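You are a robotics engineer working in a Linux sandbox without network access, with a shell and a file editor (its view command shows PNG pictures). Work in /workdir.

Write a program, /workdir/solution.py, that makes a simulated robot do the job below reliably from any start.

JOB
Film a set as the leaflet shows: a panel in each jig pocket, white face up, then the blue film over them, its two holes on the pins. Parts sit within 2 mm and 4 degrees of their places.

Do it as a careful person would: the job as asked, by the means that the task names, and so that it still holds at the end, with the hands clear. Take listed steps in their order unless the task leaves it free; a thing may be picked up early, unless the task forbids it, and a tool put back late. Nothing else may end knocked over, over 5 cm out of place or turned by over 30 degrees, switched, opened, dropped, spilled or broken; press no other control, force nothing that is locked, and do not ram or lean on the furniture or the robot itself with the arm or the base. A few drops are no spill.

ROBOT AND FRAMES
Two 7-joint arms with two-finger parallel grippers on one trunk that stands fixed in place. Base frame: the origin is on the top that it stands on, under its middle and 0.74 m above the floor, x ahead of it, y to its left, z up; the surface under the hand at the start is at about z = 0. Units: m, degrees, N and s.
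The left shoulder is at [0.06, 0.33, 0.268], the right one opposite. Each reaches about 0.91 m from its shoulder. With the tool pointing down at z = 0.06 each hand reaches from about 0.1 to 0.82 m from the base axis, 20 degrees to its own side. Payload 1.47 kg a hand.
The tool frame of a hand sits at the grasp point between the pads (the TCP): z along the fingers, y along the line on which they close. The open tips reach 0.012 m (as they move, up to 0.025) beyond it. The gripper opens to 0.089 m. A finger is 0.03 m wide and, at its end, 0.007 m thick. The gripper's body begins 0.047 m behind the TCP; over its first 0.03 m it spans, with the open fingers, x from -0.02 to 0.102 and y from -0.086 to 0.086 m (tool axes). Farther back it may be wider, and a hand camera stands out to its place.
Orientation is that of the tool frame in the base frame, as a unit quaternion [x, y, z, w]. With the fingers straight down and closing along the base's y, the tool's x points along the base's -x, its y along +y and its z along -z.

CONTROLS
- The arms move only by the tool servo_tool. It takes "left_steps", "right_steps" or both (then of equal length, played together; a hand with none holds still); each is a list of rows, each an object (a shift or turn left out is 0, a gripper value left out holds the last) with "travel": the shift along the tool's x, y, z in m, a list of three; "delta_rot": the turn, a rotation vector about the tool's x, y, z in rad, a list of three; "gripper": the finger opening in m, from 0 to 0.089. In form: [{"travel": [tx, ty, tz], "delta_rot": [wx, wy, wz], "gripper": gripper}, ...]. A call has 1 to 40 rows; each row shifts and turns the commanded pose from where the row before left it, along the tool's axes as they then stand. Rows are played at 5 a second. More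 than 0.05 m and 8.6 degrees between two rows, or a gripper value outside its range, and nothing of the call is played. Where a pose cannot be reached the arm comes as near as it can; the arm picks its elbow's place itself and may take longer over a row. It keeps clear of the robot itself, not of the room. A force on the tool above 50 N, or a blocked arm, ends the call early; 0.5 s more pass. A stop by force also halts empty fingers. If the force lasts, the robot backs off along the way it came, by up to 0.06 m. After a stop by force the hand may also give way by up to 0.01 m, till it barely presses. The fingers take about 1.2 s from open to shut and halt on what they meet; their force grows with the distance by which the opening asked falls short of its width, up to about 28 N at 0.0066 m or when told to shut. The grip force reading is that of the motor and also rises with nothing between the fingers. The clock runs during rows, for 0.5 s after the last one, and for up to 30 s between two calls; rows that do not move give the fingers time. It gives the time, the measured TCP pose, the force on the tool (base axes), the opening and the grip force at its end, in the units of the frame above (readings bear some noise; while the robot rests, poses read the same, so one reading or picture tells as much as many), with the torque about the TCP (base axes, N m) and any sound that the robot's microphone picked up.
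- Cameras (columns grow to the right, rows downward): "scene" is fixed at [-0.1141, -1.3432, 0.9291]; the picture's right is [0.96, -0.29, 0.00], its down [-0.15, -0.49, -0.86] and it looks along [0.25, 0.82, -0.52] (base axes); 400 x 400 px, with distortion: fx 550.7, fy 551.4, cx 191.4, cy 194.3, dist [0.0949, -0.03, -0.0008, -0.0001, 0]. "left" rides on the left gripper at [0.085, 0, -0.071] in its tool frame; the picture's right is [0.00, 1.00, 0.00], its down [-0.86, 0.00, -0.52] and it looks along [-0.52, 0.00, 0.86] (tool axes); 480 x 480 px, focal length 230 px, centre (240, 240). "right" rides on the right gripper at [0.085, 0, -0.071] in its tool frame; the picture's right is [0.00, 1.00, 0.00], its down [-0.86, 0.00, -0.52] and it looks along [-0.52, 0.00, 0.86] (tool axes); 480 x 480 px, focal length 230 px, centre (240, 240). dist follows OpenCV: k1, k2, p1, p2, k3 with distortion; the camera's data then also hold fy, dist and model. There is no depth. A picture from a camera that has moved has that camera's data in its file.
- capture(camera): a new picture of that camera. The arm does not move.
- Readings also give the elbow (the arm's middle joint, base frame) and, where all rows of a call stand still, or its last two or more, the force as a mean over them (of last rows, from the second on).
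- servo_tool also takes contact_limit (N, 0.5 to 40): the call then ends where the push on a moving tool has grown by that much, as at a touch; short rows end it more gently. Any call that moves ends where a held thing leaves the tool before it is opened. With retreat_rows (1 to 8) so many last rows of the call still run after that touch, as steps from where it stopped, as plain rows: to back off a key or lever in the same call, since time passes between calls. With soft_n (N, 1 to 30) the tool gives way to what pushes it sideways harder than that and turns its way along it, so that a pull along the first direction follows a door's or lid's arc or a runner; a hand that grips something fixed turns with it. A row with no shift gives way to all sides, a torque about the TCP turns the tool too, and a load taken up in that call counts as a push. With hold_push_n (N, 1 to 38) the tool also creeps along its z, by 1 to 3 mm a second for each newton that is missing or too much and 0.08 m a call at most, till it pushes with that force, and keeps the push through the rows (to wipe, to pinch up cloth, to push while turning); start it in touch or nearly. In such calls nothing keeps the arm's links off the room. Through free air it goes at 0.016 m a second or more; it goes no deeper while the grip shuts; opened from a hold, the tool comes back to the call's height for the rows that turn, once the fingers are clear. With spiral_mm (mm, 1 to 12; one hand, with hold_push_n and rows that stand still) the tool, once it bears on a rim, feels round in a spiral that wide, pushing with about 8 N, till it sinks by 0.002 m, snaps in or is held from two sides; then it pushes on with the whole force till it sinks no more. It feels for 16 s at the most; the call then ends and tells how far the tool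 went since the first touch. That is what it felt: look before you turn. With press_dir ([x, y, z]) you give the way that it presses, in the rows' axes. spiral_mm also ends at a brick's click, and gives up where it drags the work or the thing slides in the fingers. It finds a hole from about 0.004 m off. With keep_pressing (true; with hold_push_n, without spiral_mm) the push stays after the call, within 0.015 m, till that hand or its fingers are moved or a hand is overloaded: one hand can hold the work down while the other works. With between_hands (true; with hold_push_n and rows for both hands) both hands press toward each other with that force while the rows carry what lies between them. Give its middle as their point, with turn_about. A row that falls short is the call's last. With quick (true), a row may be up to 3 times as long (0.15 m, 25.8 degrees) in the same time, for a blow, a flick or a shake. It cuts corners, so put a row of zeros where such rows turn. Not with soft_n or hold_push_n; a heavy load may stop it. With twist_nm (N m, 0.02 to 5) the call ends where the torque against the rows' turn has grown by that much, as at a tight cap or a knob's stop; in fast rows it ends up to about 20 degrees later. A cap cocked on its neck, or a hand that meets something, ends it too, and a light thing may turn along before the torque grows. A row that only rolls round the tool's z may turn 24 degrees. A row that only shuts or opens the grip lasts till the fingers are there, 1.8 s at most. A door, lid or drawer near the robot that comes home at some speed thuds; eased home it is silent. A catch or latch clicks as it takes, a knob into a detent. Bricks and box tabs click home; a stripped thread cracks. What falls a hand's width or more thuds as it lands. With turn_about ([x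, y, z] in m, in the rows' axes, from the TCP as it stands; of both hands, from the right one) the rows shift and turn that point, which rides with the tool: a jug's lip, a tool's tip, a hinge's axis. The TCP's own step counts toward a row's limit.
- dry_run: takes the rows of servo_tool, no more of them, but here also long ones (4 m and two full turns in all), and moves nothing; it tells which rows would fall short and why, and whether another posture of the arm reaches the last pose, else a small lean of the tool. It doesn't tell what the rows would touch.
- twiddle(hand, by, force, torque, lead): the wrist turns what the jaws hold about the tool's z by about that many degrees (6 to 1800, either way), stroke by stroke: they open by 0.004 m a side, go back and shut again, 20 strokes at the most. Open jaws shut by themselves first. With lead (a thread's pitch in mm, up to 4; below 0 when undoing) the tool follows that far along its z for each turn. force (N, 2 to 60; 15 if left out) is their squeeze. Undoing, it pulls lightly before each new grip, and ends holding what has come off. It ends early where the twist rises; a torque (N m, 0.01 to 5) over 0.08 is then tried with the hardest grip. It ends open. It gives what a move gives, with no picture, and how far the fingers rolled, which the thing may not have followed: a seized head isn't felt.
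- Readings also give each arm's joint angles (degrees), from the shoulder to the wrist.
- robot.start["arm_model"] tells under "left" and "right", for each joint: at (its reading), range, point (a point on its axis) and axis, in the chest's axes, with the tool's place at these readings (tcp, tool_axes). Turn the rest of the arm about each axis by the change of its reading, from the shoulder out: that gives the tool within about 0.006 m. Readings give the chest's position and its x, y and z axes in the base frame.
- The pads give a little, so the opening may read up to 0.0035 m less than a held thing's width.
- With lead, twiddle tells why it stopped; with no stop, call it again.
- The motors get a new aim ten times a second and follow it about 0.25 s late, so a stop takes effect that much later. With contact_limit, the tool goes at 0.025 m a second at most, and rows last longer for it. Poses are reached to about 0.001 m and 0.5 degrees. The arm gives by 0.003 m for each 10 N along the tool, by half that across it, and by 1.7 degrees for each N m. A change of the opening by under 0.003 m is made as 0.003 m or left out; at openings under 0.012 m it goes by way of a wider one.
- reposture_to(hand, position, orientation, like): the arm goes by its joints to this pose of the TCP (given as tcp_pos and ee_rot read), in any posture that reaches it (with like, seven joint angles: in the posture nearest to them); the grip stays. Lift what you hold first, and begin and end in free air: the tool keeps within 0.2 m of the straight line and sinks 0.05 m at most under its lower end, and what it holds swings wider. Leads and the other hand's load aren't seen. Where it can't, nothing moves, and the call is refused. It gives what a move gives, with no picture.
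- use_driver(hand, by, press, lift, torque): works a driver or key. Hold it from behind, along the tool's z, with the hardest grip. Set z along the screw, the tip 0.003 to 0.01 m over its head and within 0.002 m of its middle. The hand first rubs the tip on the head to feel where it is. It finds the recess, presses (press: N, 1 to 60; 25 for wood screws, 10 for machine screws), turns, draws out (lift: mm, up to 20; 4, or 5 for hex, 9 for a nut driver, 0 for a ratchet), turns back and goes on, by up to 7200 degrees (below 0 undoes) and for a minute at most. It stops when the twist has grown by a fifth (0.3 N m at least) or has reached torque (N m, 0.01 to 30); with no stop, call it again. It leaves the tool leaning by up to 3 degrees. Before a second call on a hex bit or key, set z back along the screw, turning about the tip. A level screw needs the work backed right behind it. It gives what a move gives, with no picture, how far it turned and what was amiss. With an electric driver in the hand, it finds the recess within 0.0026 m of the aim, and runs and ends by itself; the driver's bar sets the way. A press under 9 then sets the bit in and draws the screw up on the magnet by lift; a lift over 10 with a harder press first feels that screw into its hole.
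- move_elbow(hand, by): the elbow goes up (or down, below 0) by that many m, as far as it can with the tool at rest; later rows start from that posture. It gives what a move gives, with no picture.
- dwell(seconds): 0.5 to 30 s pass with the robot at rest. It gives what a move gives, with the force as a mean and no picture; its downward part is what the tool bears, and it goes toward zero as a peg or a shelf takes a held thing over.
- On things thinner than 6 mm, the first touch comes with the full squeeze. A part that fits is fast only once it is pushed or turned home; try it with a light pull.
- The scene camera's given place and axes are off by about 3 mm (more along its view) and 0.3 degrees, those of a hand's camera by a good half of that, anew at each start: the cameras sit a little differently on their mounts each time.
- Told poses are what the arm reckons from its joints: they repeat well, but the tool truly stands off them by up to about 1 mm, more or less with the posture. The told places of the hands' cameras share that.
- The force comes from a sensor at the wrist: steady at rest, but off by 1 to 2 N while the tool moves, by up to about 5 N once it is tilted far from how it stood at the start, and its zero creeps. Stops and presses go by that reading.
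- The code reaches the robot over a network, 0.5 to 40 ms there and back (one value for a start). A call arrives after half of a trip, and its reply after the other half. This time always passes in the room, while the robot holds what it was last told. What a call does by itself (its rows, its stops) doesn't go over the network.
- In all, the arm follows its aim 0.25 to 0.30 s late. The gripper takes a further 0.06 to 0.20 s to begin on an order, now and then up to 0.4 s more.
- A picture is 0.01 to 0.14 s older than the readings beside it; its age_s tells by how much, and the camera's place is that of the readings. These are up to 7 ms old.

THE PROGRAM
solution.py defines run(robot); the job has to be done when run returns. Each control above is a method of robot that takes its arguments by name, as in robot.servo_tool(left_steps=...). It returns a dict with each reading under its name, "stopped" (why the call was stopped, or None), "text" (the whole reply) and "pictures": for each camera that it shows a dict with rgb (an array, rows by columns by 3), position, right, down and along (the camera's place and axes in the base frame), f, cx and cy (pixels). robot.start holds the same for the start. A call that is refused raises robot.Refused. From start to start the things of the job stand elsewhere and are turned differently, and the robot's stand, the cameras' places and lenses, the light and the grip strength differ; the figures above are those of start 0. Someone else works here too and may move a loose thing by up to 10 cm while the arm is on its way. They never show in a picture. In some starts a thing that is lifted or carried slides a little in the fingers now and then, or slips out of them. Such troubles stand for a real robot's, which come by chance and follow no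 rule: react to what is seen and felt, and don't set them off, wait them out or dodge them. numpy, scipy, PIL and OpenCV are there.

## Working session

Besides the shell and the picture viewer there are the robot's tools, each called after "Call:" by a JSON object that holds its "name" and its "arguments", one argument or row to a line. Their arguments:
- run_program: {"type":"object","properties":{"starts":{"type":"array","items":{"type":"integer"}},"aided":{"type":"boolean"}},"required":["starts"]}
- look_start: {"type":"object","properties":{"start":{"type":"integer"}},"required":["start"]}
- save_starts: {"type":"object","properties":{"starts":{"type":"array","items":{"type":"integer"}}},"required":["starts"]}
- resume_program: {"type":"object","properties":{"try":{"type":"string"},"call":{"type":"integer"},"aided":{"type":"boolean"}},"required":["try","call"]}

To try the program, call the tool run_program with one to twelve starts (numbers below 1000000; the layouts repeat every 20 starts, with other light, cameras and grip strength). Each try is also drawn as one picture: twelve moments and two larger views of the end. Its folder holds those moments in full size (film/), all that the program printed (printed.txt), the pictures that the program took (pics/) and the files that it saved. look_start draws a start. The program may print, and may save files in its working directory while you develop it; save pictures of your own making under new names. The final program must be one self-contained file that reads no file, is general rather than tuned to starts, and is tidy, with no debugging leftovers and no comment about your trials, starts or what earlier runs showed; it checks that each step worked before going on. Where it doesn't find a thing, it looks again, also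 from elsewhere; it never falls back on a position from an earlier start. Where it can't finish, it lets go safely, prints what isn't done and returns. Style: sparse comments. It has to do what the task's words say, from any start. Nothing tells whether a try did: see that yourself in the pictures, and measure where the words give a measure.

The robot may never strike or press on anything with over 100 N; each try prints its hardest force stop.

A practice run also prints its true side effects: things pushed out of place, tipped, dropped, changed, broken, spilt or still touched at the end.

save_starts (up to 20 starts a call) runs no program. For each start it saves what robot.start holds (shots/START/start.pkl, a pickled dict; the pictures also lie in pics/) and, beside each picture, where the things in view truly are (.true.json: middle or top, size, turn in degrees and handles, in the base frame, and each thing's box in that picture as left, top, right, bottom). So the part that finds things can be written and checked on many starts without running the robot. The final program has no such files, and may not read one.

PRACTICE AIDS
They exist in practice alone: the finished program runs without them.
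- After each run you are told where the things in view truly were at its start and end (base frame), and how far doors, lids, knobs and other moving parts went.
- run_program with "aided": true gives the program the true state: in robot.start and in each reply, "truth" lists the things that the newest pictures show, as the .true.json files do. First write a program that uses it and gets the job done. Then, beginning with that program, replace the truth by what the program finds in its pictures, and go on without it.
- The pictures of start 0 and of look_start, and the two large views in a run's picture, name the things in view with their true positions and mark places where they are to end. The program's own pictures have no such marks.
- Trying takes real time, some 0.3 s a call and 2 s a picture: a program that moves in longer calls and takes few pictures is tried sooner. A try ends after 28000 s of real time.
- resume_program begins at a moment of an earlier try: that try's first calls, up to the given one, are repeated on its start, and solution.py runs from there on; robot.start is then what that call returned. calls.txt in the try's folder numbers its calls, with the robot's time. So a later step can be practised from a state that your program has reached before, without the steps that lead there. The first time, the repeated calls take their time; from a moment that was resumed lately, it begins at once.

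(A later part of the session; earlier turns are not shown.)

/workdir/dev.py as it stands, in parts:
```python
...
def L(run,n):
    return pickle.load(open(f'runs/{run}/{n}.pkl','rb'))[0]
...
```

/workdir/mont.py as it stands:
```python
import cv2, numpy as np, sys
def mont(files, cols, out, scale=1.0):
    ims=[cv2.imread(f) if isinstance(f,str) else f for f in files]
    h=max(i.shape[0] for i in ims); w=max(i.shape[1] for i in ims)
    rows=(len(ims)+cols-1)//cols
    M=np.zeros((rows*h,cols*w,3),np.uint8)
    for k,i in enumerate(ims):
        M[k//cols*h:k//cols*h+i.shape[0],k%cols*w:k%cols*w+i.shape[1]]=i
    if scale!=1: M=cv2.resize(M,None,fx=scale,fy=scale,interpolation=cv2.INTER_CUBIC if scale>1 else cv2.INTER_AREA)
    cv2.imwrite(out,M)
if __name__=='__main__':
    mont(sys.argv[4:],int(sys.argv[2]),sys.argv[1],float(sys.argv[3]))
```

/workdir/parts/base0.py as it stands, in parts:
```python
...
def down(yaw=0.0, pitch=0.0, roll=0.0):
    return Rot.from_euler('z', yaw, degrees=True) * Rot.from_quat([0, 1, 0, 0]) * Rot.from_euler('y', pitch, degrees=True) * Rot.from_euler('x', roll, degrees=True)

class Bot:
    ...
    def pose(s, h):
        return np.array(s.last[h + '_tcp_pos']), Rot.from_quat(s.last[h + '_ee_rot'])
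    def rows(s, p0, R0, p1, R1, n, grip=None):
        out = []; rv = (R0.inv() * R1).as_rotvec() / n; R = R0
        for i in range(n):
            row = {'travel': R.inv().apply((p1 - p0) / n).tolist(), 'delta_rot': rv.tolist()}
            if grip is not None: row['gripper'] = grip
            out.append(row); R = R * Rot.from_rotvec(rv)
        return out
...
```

Call:
{"name": "run_program", "arguments": {
  "starts": [6]
}}

```text
start 6: the program ran to its end; ended at 135 s after 124 calls; force stops 0; side effects: none; picture: runs/004_start6/film.png
truly, at the start (base frame, m): framed light panel middle [0.411, 0.292, 0.014], turned -91.0 degrees; framed light panel middle [0.417, 0.199, 0.014], turned -90.0 degrees; framed light panel middle [0.347, 0.299, 0.014], turned -87.0 degrees; framed light panel middle [0.357, 0.198, 0.014], turned -92.0 degrees; framed light panel middle [0.274, 0.298, 0.014], turned -91.0 degrees; framed light panel middle [0.282, 0.197, 0.014], turned -90.0 degrees; blue tabbed film middle [0.522, -0.535, 0.013], turned -73.0 degrees; filming leaflet middle [0.584, -0.137, 0.133], turned -89.0 degrees
truly, at the end (base frame, m): framed light panel middle [0.411, 0.292, 0.014], turned -91.0 degrees; framed light panel middle [0.417, 0.199, 0.014], turned -90.0 degrees; framed light panel middle [0.347, 0.299, 0.014], turned -87.0 degrees; framed light panel middle [0.357, 0.198, 0.014], turned -92.0 degrees; framed light panel middle [0.274, 0.298, 0.014], turned -91.0 degrees; framed light panel middle [0.282, 0.197, 0.014], turned -90.0 degrees; blue tabbed film middle [0.349, -0.268, 0.019], turned -90.0 degrees; filming leaflet middle [0.584, -0.137, 0.133], turned -89.0 degrees
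 0.3 -0.1] 0.47 None [147.9, -82.6, -86.3, 152.0, -104.9, 97.7, -61.2] []
right go [ 0.34  -0.039  0.05 ] err [ 0.1 -0.9  0.3] 0.37 None [144.1, -85.0, -86.5, 146.4, -103.3, 94.9, -69.7] []
right go [ 0.34  -0.039  0.04 ] err [-0.2  0.5 -0.2] 0.39 None [143.3, -88.0, -87.3, 141.0, -96.2, 92.7, -76.2] []
right go [ 0.35 -0.3   0.15] err [-1.6  0.  -0.3] 0.49 None [92.0, -98.0, -62.2, 151.0, -69.1, 109.8, -115.2] []
left go [0.33 0.05 0.2 ] err [-0.2  6.3  2.3] 2.19 None [129.4, -115.7, -60.9, 147.5, -82.6, 97.7, -175.3] []
right go [ 0.4995 -0.4345  0.1   ] err [ 0.3 -1.3 -0.5] 0.42 None [94.2, -95.6, -75.4, 123.4, -86.7, 105.7, -159.6] []
right go [ 0.4995 -0.4345  0.034 ] err [-0.4 -0.1  0.8] 0.23 None [91.2, -96.4, -85.3, 125.8, -92.5, 97.5, -160.2] []
right go [ 0.4995 -0.4345  0.034 ] err [ 0.7  0.8 -0.4] 0.4 None [91.5, -96.4, -85.4, 125.7, -92.7, 97.3, -160.7] []
grip 0.0 0.0013 24.1 [0.4988, -0.4321, 0.0336] 114.1
right go [ 0.4995 -0.4345  0.06  ] err [ 1.  -3.  -3.2] 0.15 None [91.8, -94.4, -82.6, 124.8, -89.3, 98.7, -160.5] []
[0.1, -2.9, -6.6] 0.0013
right go [ 0.4795 -0.4345  0.1   ] err [-0.1  1.3  3.4] 0.39 None [89.7, -92.2, -76.3, 128.0, -83.6, 102.2, -159.1] []
[0.1, -0.2, -0.3] 0.0007
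right go [ 0.4595 -0.4345  0.15  ] err [ 0.  -0.1  0.5] 0.18 None [88.1, -89.8, -69.5, 128.5, -76.7, 105.9, -158.7] []
[-0.2, -0.2, -0.1] 0.0007
right go [ 0.4395 -0.4345  0.2   ] err [0.6 0.5 0.1] 0.27 None [87.3, -87.3, -62.3, 127.7, -69.9, 109.9, -157.9] []
[-0.5, 0.0, 0.0] 0.0007
right go [ 0.4195 -0.4345  0.27  ] err [-0.6  0.1  0. ] 0.46 None [87.3, -82.1, -53.5, 123.0, -61.3, 114.8, -157.2] []
[-0.5, 0.0, 0.0] 0.0007
right go [ 0.35 -0.35  0.27] err [-0.7 -0.4 -0.2] 0.36 None [83.8, -80.0, -46.7, 136.8, -49.4, 109.5, -128.5] []
right go [ 0.35  -0.31   0.224] err [ 0.1  0.2 -0.7] 0.38 None [86.3, -80.1, -52.2, 143.9, -53.2, 102.4, -122.1] []
right go [ 0.35  -0.27   0.178] err [ 0.3 -0.2  0.5] 0.16 None [90.6, -78.5, -59.4, 148.4, -57.8, 95.3, -116.2] []
right go [ 0.35  -0.23   0.132] err [ 0.  -0.4 -0.5] 0.28 None [96.8, -75.8, -68.3, 151.1, -64.2, 87.5, -109.8] []
right go [ 0.35  -0.19   0.086] err [-0.3  0.8  0.2] 0.49 None [106.5, -72.9, -78.3, 150.7, -71.3, 80.8, -102.9] []
right go [ 0.35 -0.15  0.04] err [ 0.2 -7.3  7.9] 1.76 None [117.1, -70.8, -87.0, 148.2, -77.6, 77.0, -95.8] []
grip 0.03 0.03 0.1 [0.3503, -0.1576, 0.0477] 133.5
right go [ 0.35 -0.15  0.15] err [-0.1  3.3 -7.6] 2.08 None [113.7, -71.4, -70.2, 145.0, -63.2, 83.6, -99.0] []
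```

```bash
cd /workdir; cut -c1-190 runs/004_start6/printed.txt | grep -v "^right go \[ 0.2 *-0.02 *0.05\]" | head -75; head -5 runs/004_start6/printed.txt; python3 - <<'E'
from dev import *
r='004_start6'
I=lambda n:L(r,n)['rgb'][:,:,::-1]
mont([I(n) for n in ['tab0','tab1','tab2','lift0','lift1','lift2','lift4','hl']],4,'v/a.png',1)
mont([I(n) for n in [f'lifts{k}' for k in range(5)]+['hs']+[f'lay{k}' for k in range(6)]],4,'v/b.png',1.25)
mont([I(n)[120:380,100:400] for n in ['low0','low1','low2']]+[I(n)[200:460,90:390] for n in ['w80','w40','w0']],3,'v/c.png',2.2)
E
```

```text
left go [0.35 0.4  0.3 ] err [-0.9 -0.2 -0.6] 0.34 None [61.8, -63.8, -44.3, 133.4, -39.6, 99.3, -149.3] []
grip 0.089 0.0888 0.0 [0.2007, -0.0202, 0.0505] 7.6
right go [ 0.2   -0.02   0.018] err [-0.3  0.2 -0.5] 0.26 None [96.1, 4.1, -29.2, 155.5, 5.4, 21.1, -118.1] []
right go [ 0.2   -0.02   0.018] err [-0.2  0.1 -0.3] 0.11 None [96.1, 4.1, -29.2, 155.6, 5.4, 21.1, -118.1] []
TOUCH table 0.089 [0.1999, -0.02, 0.0123] [0.3, -0.4, 0.5] 0.0888 stopped in row 18 (right hand): the force on the tool changed by as much as was asked; the commanded pose now lies on the ro
   dwell [0.1998, -0.0199, 0.0123] [0.2, -0.2, 0.5]
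grip 0.08 0.0799 0.2 [0.2005, -0.02, 0.0504] 16.7
right go [ 0.2   -0.02   0.022] err [-0.1  0.3 -0.1] 0.32 None [95.9, 3.1, -29.4, 155.4, 4.3, 22.2, -117.4] []
right go [ 0.2   -0.02   0.022] err [-0.3 -0.2 -0.2] 0.41 None [96.0, 2.8, -29.5, 156.0, 3.7, 21.2, -116.9] []
TOUCH table 0.08 [0.1998, -0.0203, 0.0157] [0.0, 0.2, 0.1] 0.0799 stopped in row 17 (right hand): the force on the tool changed by as much as was asked; the commanded pose now lies on the ro
   dwell [0.1998, -0.0203, 0.0157] [0.1, 0.1, 0.1]
grip 0.06 0.0601 0.1 [0.2005, -0.02, 0.0495] 25.3
right go [ 0.2   -0.02   0.026] err [-0.2  0.   0. ] 0.26 None [95.7, 2.0, -29.5, 155.6, 2.6, 22.9, -116.3] []
right go [ 0.2   -0.02   0.026] err [-0.3 -0.8  0.6] 0.32 None [95.7, 1.5, -29.6, 156.1, 1.7, 22.3, -115.5] []
TOUCH table 0.06 [0.1998, -0.0198, 0.0212] [0.5, 0.2, 0.6] 0.0601 stopped in row 17 (right hand): the force on the tool changed by as much as was asked; the commanded pose now lies on the ro
   dwell [0.1997, -0.0199, 0.0212] [0.4, 0.2, 0.8]
grip 0.04 0.0399 0.0 [0.1998, -0.0202, 0.0496] 34.0
right go [ 0.2   -0.02   0.029] err [0.  0.4 0.1] 0.49 None [95.3, 1.4, -29.3, 155.3, 2.1, 23.8, -115.9] []
right go [ 0.2   -0.02   0.029] err [ 0.6 -0.9 -0.2] 0.11 None [95.2, 1.1, -29.4, 155.9, 1.5, 23.0, -115.5] []
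TOUCH table 0.04 [0.2005, -0.0206, 0.0241] [0.0, -0.3, 0.5] 0.0399 stopped in row 15 (right hand): the force on the tool changed by as much as was asked; the commanded pose now lies on the r
   dwell [0.2005, -0.0206, 0.0241] [0.1, -0.2, 0.4]
grip 0.02 0.0201 0.1 [0.2001, -0.0204, 0.0495] 42.3
right go [ 0.2  -0.02  0.03] err [-0.1  1.1  0.9] 0.32 None [94.9, 1.0, -28.8, 155.4, 0.2, 23.9, -114.1] []
right go [ 0.2  -0.02  0.03] err [ 0.2 -0.8 -0.2] 0.16 None [94.7, 1.0, -28.9, 155.7, 1.3, 23.5, -115.3] []
TOUCH table 0.02 [0.2003, -0.0207, 0.0252] [-0.1, -0.3, 0.5] 0.0201 stopped in row 14 (right hand): the force on the tool changed by as much as was asked; the commanded pose now lies on the 
   dwell [0.2003, -0.0207, 0.0252] [-0.1, -0.3, 0.4]
grip 0.0 0.0 22.7 [0.1997, -0.0204, 0.0502] 50.4
right go [ 0.2   -0.02   0.031] err [-0.1  0.1  0. ] 0.11 None [94.3, 0.7, -28.4, 155.7, 0.9, 23.6, -115.0] []
right go [ 0.2   -0.02   0.031] err [-0.1  0.1  0.1] 0.47 None [94.2, 0.7, -28.4, 155.8, 0.8, 23.5, -114.5] []
TOUCH table 0.0 [0.2003, -0.0199, 0.0244] [-0.4, -0.2, 0.6] 0.0 stopped in row 19 (right hand): the force on the tool changed by as much as was asked; the commanded pose now lies on the row'
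   dwell [0.2003, -0.0199, 0.0244] [-0.6, -0.1, 0.6]
right go [ 0.2  -0.02  0.08] err [ 0.   1.2 -0.7] 0.34 None [136.7, -26.9, -74.6, 151.9, -39.6, 43.0, -175.4] []
right go [ 0.35  -0.039  0.07 ] err [ 0.2 -0.9 -0.2] 0.2 None [141.7, -70.2, -88.1, 134.1, -74.1, 77.8, -175.7] []
right go [ 0.35  -0.039  0.042] err [-0.1  0.7  0.3] 0.18 None [143.2, -70.8, -92.5, 134.3, -77.6, 75.1, -174.5] []
right go [ 0.35  -0.039  0.042] err [0.7 0.  0.5] 0.16 None [143.1, -70.8, -92.5, 134.3, -77.6, 75.1, -174.7] []
TOUCH floor [0.3504, -0.0391, 0.0386] [0.1, -0.2, 0.3] 0.0 stopped in row 12 (right hand): the force on the tool changed by as much as was asked; the commanded pose now lies on the row's lin
   dwell [0.3505, -0.0391, 0.0386] [-0.1, -0.1, 0.2]
right go [ 0.35  -0.039  0.07 ] err [-0.3 -0.8  0.5] 0.46 None [141.3, -69.3, -88.1, 134.6, -73.9, 76.7, -175.5] []
right go [ 0.3775 -0.039   0.07  ] err [ 0.6 -1.  -1.8] 0.7 None [146.1, -102.1, -77.8, 129.2, -91.7, 107.1, -175.5] []
right go [ 0.3775 -0.039   0.042 ] err [ 0.5 -1.1 26.2] 0.7 None [146.2, -102.0, -77.8, 129.2, -91.7, 107.1, -175.4] []
right go [ 0.3775 -0.039   0.042 ] err [ 1.7 -2.2 16.3] 1.22 None [145.4, -101.5, -79.6, 129.4, -92.2, 105.5, -175.4] []
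TOUCH lip [0.3788, -0.0411, 0.0462] [-0.1, -0.2, 0.2] 0.0 None
   dwell [0.3788, -0.0411, 0.0464] [-0.2, -0.4, 0.3]
right go [ 0.3775 -0.039   0.07  ] err [ 0.2 -1.4 -1.2] 1.22 None [144.3, -91.5, -81.9, 129.2, -85.7, 97.4, -175.2] []
right go [ 0.35   -0.0665  0.07  ] err [0.  1.2 1. ] 0.93 None [139.1, -97.1, -79.6, 137.2, -87.4, 102.0, -175.1] []
right go [ 0.35   -0.0665  0.034 ] err [ 0.5 -0.3  2.5] 0.42 None [137.4, -94.8, -86.2, 138.0, -90.5, 96.0, -175.2] []
right go [ 0.35   -0.0665  0.034 ] err [ 0.6 -0.3  2.5] 0.3 None [137.5, -94.7, -86.2, 138.0, -90.5, 96.0, -174.7] []
TOUCH plate [0.3503, -0.0669, 0.0365] [-0.9, -0.2, 1.2] 0.0 stopped in row 2 (right hand): the force on the tool changed by as much as was asked; the commanded pose now lies on the row's lin
   dwell [0.3498, -0.0666, 0.0365] [-0.3, 0.2, 0.4]
right go [ 0.35   -0.0665  0.07  ] err [0.  0.2 0. ] 0.3 None [138.2, -93.2, -80.9, 137.2, -85.4, 98.3, -174.3] []
right go [ 0.35 -0.27  0.07] err [  0.3 184.7  -1. ] 0.74 None [137.1, -107.7, -76.7, 139.4, -91.7, 111.8, -175.3] []
right go [ 0.35  -0.27   0.036] err [  0.2 180.2  31.8] 1.33 None [136.5, -107.5, -76.9, 139.5, -91.3, 112.0, -175.1] []
right go [ 0.35  -0.27   0.036] err [ -0.2 176.6  30.7] 1.2 None [135.6, -107.6, -77.2, 140.0, -91.3, 111.9, -175.4] []
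TOUCH board [0.3497, -0.0927, 0.055] [-0.1, 0.0, 0.5] 0.0 None
   dwell [0.3498, -0.0929, 0.0548] [-0.1, 0.0, 0.5]
right go [ 0.35 -0.27  0.07] err [ -0.2 177.2 -15. ] 1.63 None [133.6, -100.7, -81.4, 140.3, -89.7, 104.0, -175.2] []
right go [ 0.3 -0.1  0.1] err [-0.5 -1.  -0.9] 0.26 None [131.0, -92.7, -74.6, 147.6, -78.3, 100.4, -80.6] []
right go [ 0.3   -0.039  0.05 ] err [ 0.1  0.3 -0.1] 0.47 None [147.9, -82.6, -86.3, 152.0, -104.9, 97.7, -61.2] []
right go [ 0.34  -0.039  0.05 ] err [ 0.1 -0.9  0.3] 0.37 None [144.1, -85.0, -86.5, 146.4, -103.3, 94.9, -69.7] []
right go [ 0.34  -0.039  0.04 ] err [-0.2  0.5 -0.2] 0.39 None [143.3, -88.0, -87.3, 141.0, -96.2, 92.7, -76.2] []
right go [ 0.35 -0.3   0.15] err [-1.6  0.  -0.3] 0.49 None [92.0, -98.0, -62.2, 151.0, -69.1, 109.8, -115.2] []
left go [0.33 0.05 0.2 ] err [-0.2  6.3  2.3] 2.19 None [129.4, -115.7, -60.9, 147.5, -82.6, 97.7, -175.3] []
right go [ 0.4995 -0.4345  0.1   ] err [ 0.3 -1.3 -0.5] 0.42 None [94.2, -95.6, -75.4, 123.4, -86.7, 105.7, -159.6] []
right go [ 0.4995 -0.4345  0.034 ] err [-0.4 -0.1  0.8] 0.23 None [91.2, -96.4, -85.3, 125.8, -92.5, 97.5, -160.2] []
right go [ 0.4995 -0.4345  0.034 ] err [ 0.7  0.8 -0.4] 0.4 None [91.5, -96.4, -85.4, 125.7, -92.7, 97.3, -160.7] []
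grip 0.0 0.0013 24.1 [0.4988, -0.4321, 0.0336] 114.1
right go [ 0.4995 -0.4345  0.06  ] err [ 1.  -3.  -3.2] 0.15 None [91.8, -94.4, -82.6, 124.8, -89.3, 98.7, -160.5] []
[0.1, -2.9, -6.6] 0.0013
right go [ 0.4795 -0.4345  0.1   ] err [-0.1  1.3  3.4] 0.39 None [89.7, -92.2, -76.3, 128.0, -83.6, 102.2, -159.1] []
[0.1, -0.2, -0.3] 0.0007
right go [ 0.4595 -0.4345  0.15  ] err [ 0.  -0.1  0.5] 0.18 None [88.1, -89.8, -69.5, 128.5, -76.7, 105.9, -158.7] []
[-0.2, -0.2, -0.1] 0.0007
right go [ 0.4395 -0.4345  0.2   ] err [0.6 0.5 0.1] 0.27 None [87.3, -87.3, -62.3, 127.7, -69.9, 109.9, -157.9] []
[-0.5, 0.0, 0.0] 0.0007
right go [ 0.4195 -0.4345  0.27  ] err [-0.6  0.1  0. ] 0.46 None [87.3, -82.1, -53.5, 123.0, -61.3, 114.8, -157.2] []
left go [0.35 0.4  0.3 ] err [-0.9 -0.2 -0.6] 0.34 None [61.8, -63.8, -44.3, 133.4, -39.6, 99.3, -149.3] []
right go [ 0.2  -0.02  0.05] err [-0.2 -0.7 -0.4] 0.23 None [95.5, -3.7, -30.5, 155.4, -4.2, 28.0, -111.2] []
right go [ 0.2  -0.02  0.05] err [0.7 0.3 0.7] 0.11 None [95.4, -3.8, -30.5, 155.2, -4.2, 28.2, -111.3] []
right go [ 0.2  -0.02  0.05] err [-0.9 -0.1 -0.5] 0.11 None [95.5, -3.7, -30.4, 155.4, -4.1, 27.9, -111.2] []
right go [ 0.2  -0.02  0.05] err [ 0.7  0.  -0.5] 0.58 None [95.3, -3.9, -30.6, 155.8, -3.6, 27.1, -112.0] []
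```

View /workdir/v/a.png

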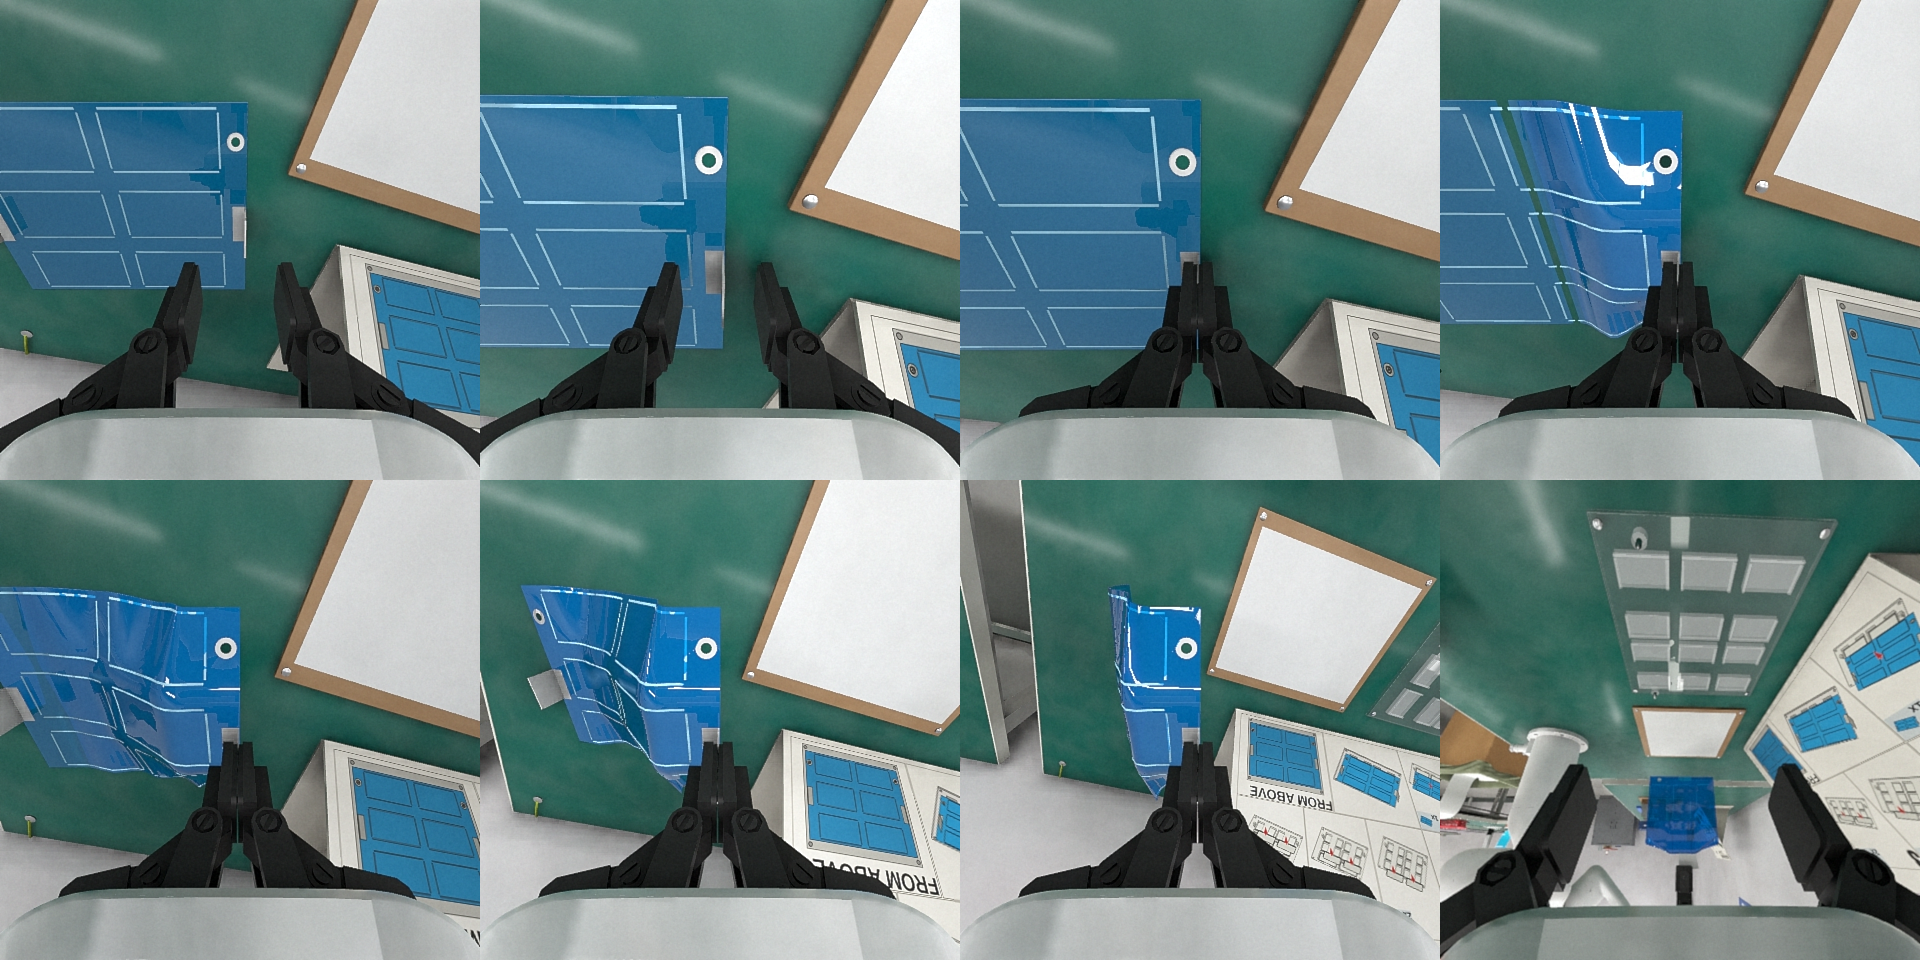

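View /workdir/v/b.png

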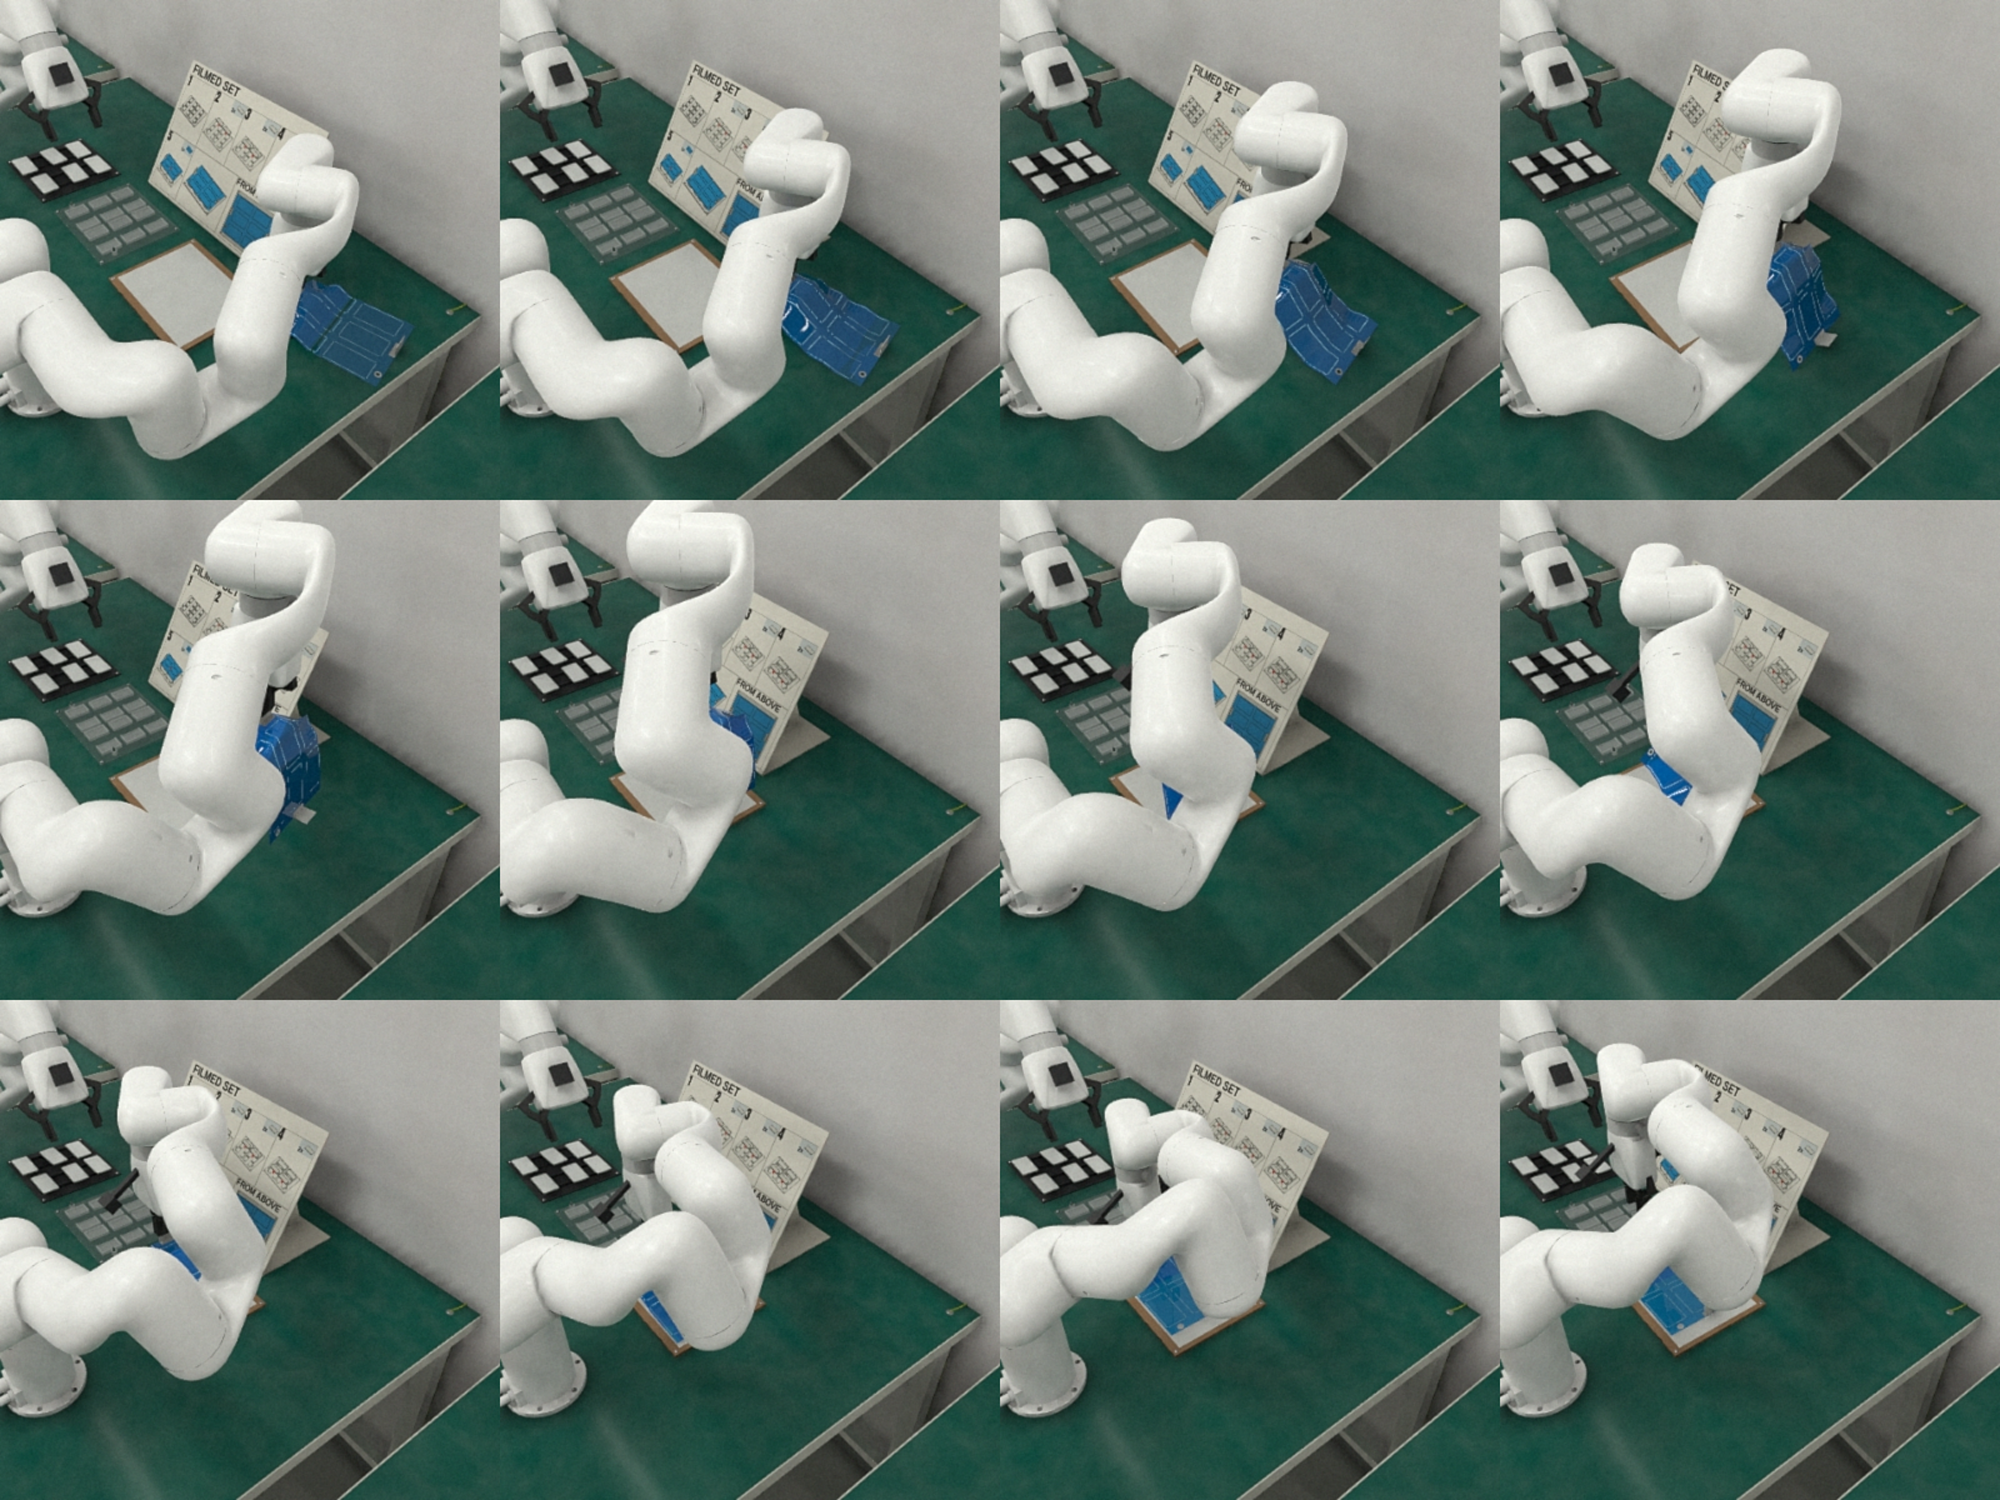

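View /workdir/v/c.png

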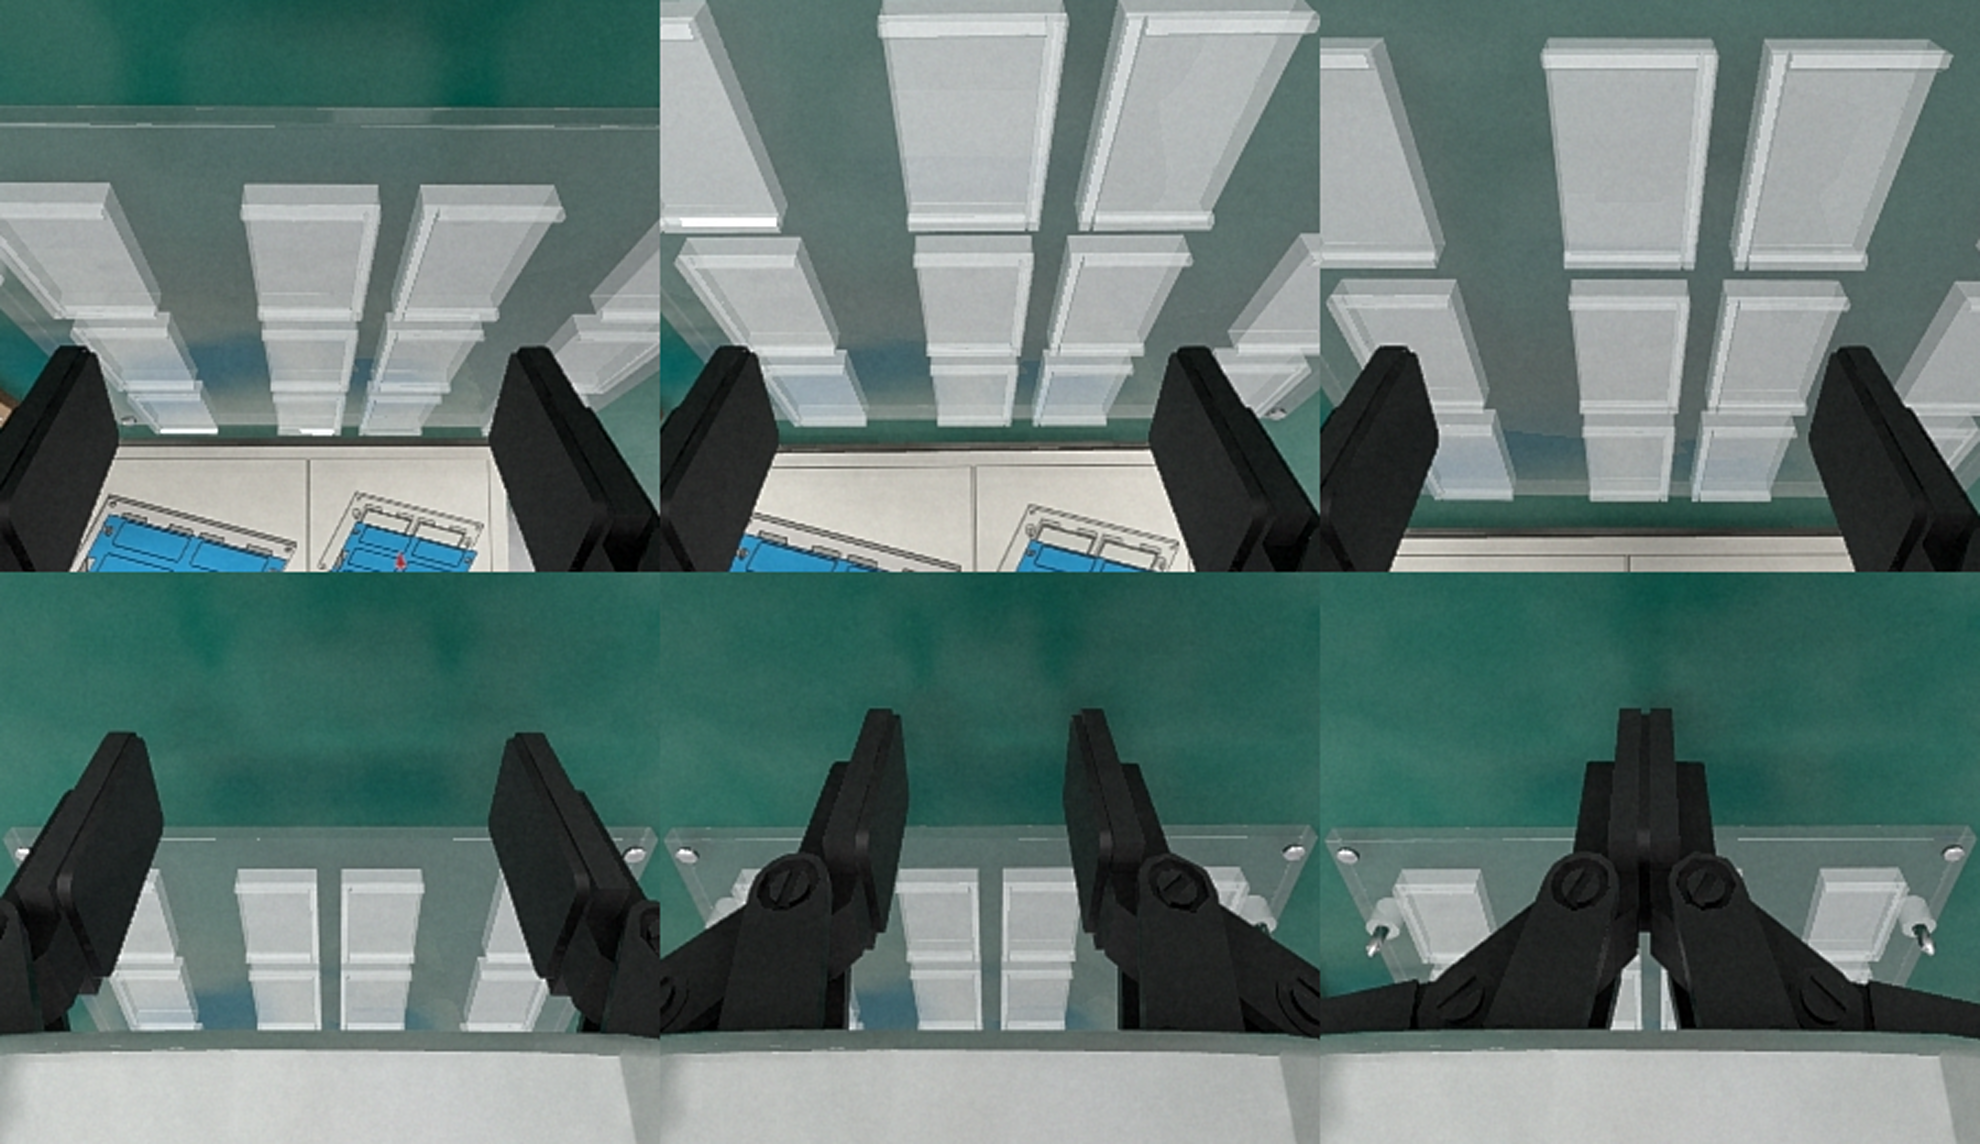

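```bash
cd /workdir; grep -m1 "TOUCH table 0.089" runs/004_start6/printed.txt; python3 - <<'E'
import pickle,json,numpy as np
from scipy.spatial.transform import Rotation as Rot
for i in range(20):
    s=pickle.load(open(f'shots/{i}/start.pkl','rb'))
    th={}
    for c in ['scene','left','right']:
        for t in json.load(open(f'shots/{i}/pics/000_{c}.true.json'))['things']: th[(t['name'],tuple(t['centre']))]=t
    f=[t for t in th.values() if 'film' in t['name'] and 'blue' in t['name']][0]
    P=np.mean([t['centre'] for t in th.values() if 'panel' in t['name']],0)
    u=np.array([np.cos(np.radians(f['yaw'])),np.sin(np.radians(f['yaw']))]); c=np.array(f['centre'][:2])
    o=''
    for sg,n in((1,'R'),(-1,'L')):
        d=c+sg*.106*u-[.06,-.33]; o+=f' {n} r={np.hypot(*d):.2f} az={np.degrees(np.arctan2(d[1],d[0])):.0f}'
    print(i,'jig',np.round(P[0]*20)/20,round(np.round(P[1]*20)/20-.27,2),o,'fy',f['yaw']+90,s['left_ee_rot'],[round(a) for a in s['left_joint angles']],[round(a) for a in s['right_joint angles']])
E
cat parts/base0.py - > solution.py <<'E'

def tip(w): return 0.0252 - 0.0539 + np.sqrt(0.0539 ** 2 - (w / 2 - 0.0095) ** 2)

def run(robot):
    b = Bot(robot); h = 'left'
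    cmd = list(b.pose(h))
    def go(p, R=None, n=None, tail=0, tag='', **kw):
        p = np.array(p, float); R = R or down()
        n = n or int(max(1, np.ceil(np.linalg.norm(p - cmd[0]) / 0.04), np.ceil((cmd[1].inv() * R).magnitude() / 0.14)))
        b.last = robot.servo_tool(**{h + '_steps': b.rows(cmd[0], cmd[1], p, R, n) + [{}] * tail}, **kw)
        cmd[:] = p, R
        q, Q = b.pose(h)
        print(tag, np.round(p * 1000, 1), 'err', np.round((q - p) * 1000, 1), np.round(np.degrees((Q * R.inv()).as_rotvec()), 2), b.last['stopped'])
    b.go('right', [0.35, -0.3, 0.3], down())
    P = np.array([0.3, 0.2, 0.08])
    go(P)
    for i in range(3): go(P, tag='zero')
    for d in [(0.03, 0, 0), (-0.03, 0, 0), (0.03, 0, 0), (0, 0, 0.03), (0, 0, 0.03), (0, 0.03, 0)]:
        go(P + d, tag='away'); go(P, tag='back')
    for i in range(1, 8): go(P + [0.0002 * i, 0, 0], tag='tiny')
    for i in range(1, 6): go(P + [0.0014, 0, -0.001 * i], tag='z1')
    for i in range(1, 4): go(P + [0.0014, 0, -0.005 - 0.005 * i], n=5, tail=3, tag='z5')
    for i in range(1, 5): go(P + [0.0014, 0, -0.02], down(0, 0, 0.2 * i), tag='roll')
    print(robot.dry_run(left_steps=[{'travel': [-0.6, 0, 0]}, {'delta_rot': [0, 0, 2.0]}]))
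    print(robot.move_elbow(hand='left', by=0.2)['text'])
    r = robot.reposture_to(hand='left', position=[0.3, 0.2, 0.2], orientation=down(180).as_quat().tolist(), like=[28, -30, 0, 140, 0, 50, 30])
    print(r['text']); print(r.keys())
E
```

```text
TOUCH table 0.089 [0.1999, -0.02, 0.0123] [0.3, -0.4, 0.5] 0.0888 stopped in row 18 (right hand): the force on the tool changed by as much as was asked; the commanded pose now lies on the row's line, as far along as the tool got
0 jig 0.35 -0.17  R r=0.24 az=11 L r=0.29 az=57 fy 21.0 [0.0, 1.0, 0.0, 0.0] [36, -25, -16, 124, -7, 80, -157] [81, -29, -50, 127, -23, 74, -139]
1 jig 0.35 -0.02  R r=0.17 az=-37 L r=0.36 az=-61 fy 189.0 [0.0, 1.0, -0.001, -0.001] [65, -43, -36, 125, -24, 91, -144] [5, 12, 27, 97, -6, 72, -147]
2 jig 0.35 -0.07  R r=0.68 az=-12 L r=0.47 az=-15 fy 84.0 [-0.001, 1.0, 0.0, 0.001] [38, -20, -16, 123, -6, 77, -155] [33, -6, -4, 118, 0, 68, -151]
3 jig 0.35 -0.17  R r=0.16 az=-79 L r=0.37 az=-65 fy 215.0 [-0.001, 1.0, 0.0, 0.0] [48, -16, -10, 122, -3, 73, -141] [74, -44, -41, 122, -27, 93, -139]
4 jig 0.35 0.13  R r=0.14 az=38 L r=0.33 az=62 fy -13.0 [-0.001, 1.0, 0.0, 0.0] [-49, -39, 20, 146, 13, 72, 143] [43, 6, 7, 99, -1, 75, -130]
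5 jig 0.35 -0.17  R r=0.28 az=-40 L r=0.14 az=-87 fy 80.0 [-0.001, 1.0, 0.0, 0.0] [40, -12, -13, 122, -3, 69, -152] [80, -31, -52, 131, -25, 71, -138]
6 jig 0.35 -0.02  R r=0.58 az=-32 L r=0.44 az=-14 fy 17.0 [-0.001, 1.0, 0.003, 0.001] [104, -43, -81, 109, -43, 82, -146] [84, -17, -52, 124, -15, 68, -142]
7 jig 0.35 0.13  R r=0.44 az=3 L r=0.63 az=-6 fy 245.0 [0.0, 1.0, 0.0, 0.0] [-69, -15, -2, 112, 0, 83, 109] [30, 10, 11, 86, -2, 84, -139]
8 jig 0.3 -0.22  R r=0.21 az=-127 L r=0.28 az=-79 fy 239.0 [0.0, 1.0, -0.001, 0.001] [27, 9, 13, 103, -2, 68, -139] [-63, -29, 34, 123, 16, 82, 145]
9 jig 0.3 -0.07  R r=0.43 az=-23 L r=0.59 az=-7 fy -64.0 [0.0, 1.0, 0.001, -0.001] [28, -25, -20, 129, -8, 75, -168] [48, -18, -11, 119, -4, 79, -142]
10 jig 0.3 -0.12  R r=0.32 az=-109 L r=0.16 az=-74 fy -45.0 [-0.001, 1.0, 0.001, 0.0] [40, -7, -12, 121, -2, 66, -151] [60, -26, -22, 121, -9, 84, -139]
11 jig 0.35 0.03  R r=0.61 az=-18 L r=0.43 az=-5 fy 46.0 [0.0, 1.0, 0.0, -0.001] [-65, -16, 45, 120, 12, 72, 155] [37, -12, 1, 118, 0, 74, -141]
12 jig 0.35 -0.17  R r=0.35 az=-66 L r=0.14 az=-59 fy 19.0 [-0.001, 1.0, 0.0, 0.0] [26, 1, 8, 109, 0, 70, -146] [75, -33, -60, 128, -30, 73, -151]
13 jig 0.35 0.03  R r=0.17 az=27 L r=0.22 az=-38 fy 185.0 [-0.002, 1.0, 0.002, 0.002] [-51, -36, 23, 125, 13, 88, 148] [27, 8, 12, 97, -2, 76, -140]
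14 jig 0.25 -0.02  R r=0.46 az=-6 L r=0.24 az=-4 fy 83.0 [0.0, 1.0, 0.0, 0.0] [83, -41, -71, 118, -39, 80, -155] [32, 12, 10, 100, -2, 69, -138]
15 jig 0.35 -0.07  R r=0.58 az=-28 L r=0.40 az=-42 fy 88.0 [-0.001, 1.0, -0.001, 0.0] [38, -16, -15, 130, -4, 66, -154] [49, -18, -12, 119, -4, 78, -141]
16 jig 0.35 0.03  R r=0.34 az=-36 L r=0.49 az=-15 fy -70.0 [0.0, 1.0, 0.0, 0.0] [-28, -18, 12, 118, 4, 80, 162] [36, -10, 4, 116, 1, 74, -140]
17 jig 0.3 -0.12  R r=0.18 az=-129 L r=0.29 az=-84 fy 223.0 [-0.001, 1.0, 0.0, 0.0] [39, -13, -14, 126, -4, 67, -153] [75, -24, -60, 122, -22, 72, -156]
18 jig 0.35 -0.17  R r=0.24 az=-36 L r=0.15 az=-98 fy 92.0 [-0.001, 1.0, 0.001, 0.0] [40, -15, -14, 119, -4, 75, -153] [69, -35, -52, 129, -28, 76, -150]
19 jig 0.25 -0.07  R r=0.27 az=-87 L r=0.22 az=-137 fy 56.0 [0.0, 1.0, 0.001, 0.0] [73, -34, -60, 126, -30, 75, -153] [54, -24, -18, 126, -8, 77, -141]
```

Call:
{"name": "run_program", "arguments": {
  "starts": [6]
}}

```text
start 6: the program ran to its end; ended at 40 s after 39 calls; force stops 0; side effects: none; picture: runs/005_start6/film.png
truly, at the start (base frame, m): framed light panel middle [0.411, 0.292, 0.014], turned -91.0 degrees; framed light panel middle [0.417, 0.199, 0.014], turned -90.0 degrees; framed light panel middle [0.347, 0.299, 0.014], turned -87.0 degrees; framed light panel middle [0.357, 0.198, 0.014], turned -92.0 degrees; framed light panel middle [0.274, 0.298, 0.014], turned -91.0 degrees; framed light panel middle [0.282, 0.197, 0.014], turned -90.0 degrees; blue tabbed film middle [0.522, -0.535, 0.013], turned -73.0 degrees; filming leaflet middle [0.584, -0.137, 0.133], turned -89.0 degrees
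truly, at the end (base frame, m): framed light panel middle [0.411, 0.292, 0.014], turned -91.0 degrees; framed light panel middle [0.417, 0.199, 0.014], turned -90.0 degrees; framed light panel middle [0.357, 0.198, 0.014], turned -92.0 degrees; framed light panel middle [0.274, 0.298, 0.014], turned -91.0 degrees; framed light panel middle [0.282, 0.197, 0.014], turned -90.0 degrees; blue tabbed film middle [0.522, -0.535, 0.013], turned -73.0 degrees; filming leaflet middle [0.584, -0.137, 0.133], turned -89.0 degrees
.2  0.11 0.11] None
roll [301.4 200.   60. ] err [ 0.3 -0.9 -0.1] [-0.29  0.    0.11] None
roll [301.4 200.   60. ] err [ 0.3 -0.8 -0.2] [-0.09  0.    0.11] None
roll [301.4 200.   60. ] err [ 0.3 -0.8 -0.1] [0.11 0.   0.11] None
{'stopped': None, 'text': 'left hand would fall short: row 1, 2 (row 1: joint 1 at its end (1 is at the shoulder); short by 0.131 m and 0.0 degrees; no clear posture reaches the last pose from here)', 'left hand would fall short': 'row 1, 2 (row 1: joint 1 at its end (1 is at the shoulder); short by 0.131 m and 0.0 degrees; no clear posture reaches the last pose from here)', 'pictures': {}}
clock: 35.8
left_tcp_pos: [0.3015, 0.1995, 0.0598]
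left_ee_rot: [0.0, 1.0, -0.006, -0.001]
left_force: [0.1, -0.1, 0.2]
left_ft_torque: [0.02, 0.02, 0.0]
left_gripper_width: 0.0888
left_gripper_force: 0.1
left_joint angles: [46.6, -19.4, -22.0, 167.7, -12.7, 30.8, -143.3]
left_elbow: [0.0388, 0.3808, 0.561]
left hand out of reach, approached as far as the arm can: row 1
right_tcp_pos: [0.3498, -0.3001, 0.3003]
right_ee_rot: [0.002, 1.0, -0.001, 0.001]
right_force: [0.3, 0.2, 0.1]
right_ft_torque: [-0.03, 0.05, -0.01]
right_gripper_width: 0.0888
right_gripper_force: 0.0
right_joint angles: [62.8, -51.8, -37.5, 135.8, -28.7, 89.5, -142.1]
right_elbow: [-0.0049, -0.527, 0.4821]
chest position: [-0.0, -0.0002, 0.2679]
chest axes: [[1.0, 0.0, 0.0], [0.0, 1.0, 0.0], [0.0, 0.0, 1.0]]
clock: 39.8
left_tcp_pos: [0.3001, 0.1996, 0.2006]
left_ee_rot: [1.0, 0.0, -0.001, -0.001]
left_force: [0.2, -0.2, 0.3]
left_ft_torque: [0.02, 0.04, 0.0]
left_gripper_width: 0.0888
left_gripper_force: 0.1
left_joint angles: [12.9, -40.2, 14.1, 154.9, 9.9, 64.9, 19.5]
left_elbow: [-0.089, 0.3511, 0.5252]
right_tcp_pos: [0.3498, -0.3, 0.3003]
right_ee_rot: [0.002, 1.0, 0.0, 0.001]
right_force: [0.3, 0.1, 0.1]
right_ft_torque: [-0.01, 0.04, 0.0]
right_gripper_width: 0.0888
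right_gripper_force: 0.0
right_joint angles: [62.8, -51.9, -37.5, 135.8, -28.7, 89.5, -142.1]
right_elbow: [-0.0049, -0.527, 0.4821]
chest position: [-0.0, -0.0002, 0.2679]
chest axes: [[1.0, 0.0, 0.0], [0.0, 1.0, 0.0], [0.0, 0.0, 1.0]]
dict_keys(['stopped', 'text', 'clock', 'left_tcp_pos', 'left_ee_rot', 'left_force', 'left_ft_torque', 'left_gripper_width', 'left_gripper_force', 'left_joint angles', 'left_elbow', 'right_tcp_pos', 'right_ee_rot', 'right_force', 'right_ft_torque', 'right_gripper_width', 'right_gripper_force', 'right_joint angles', 'right_elbow', 'chest position', 'chest axes', 'pictures'])
```

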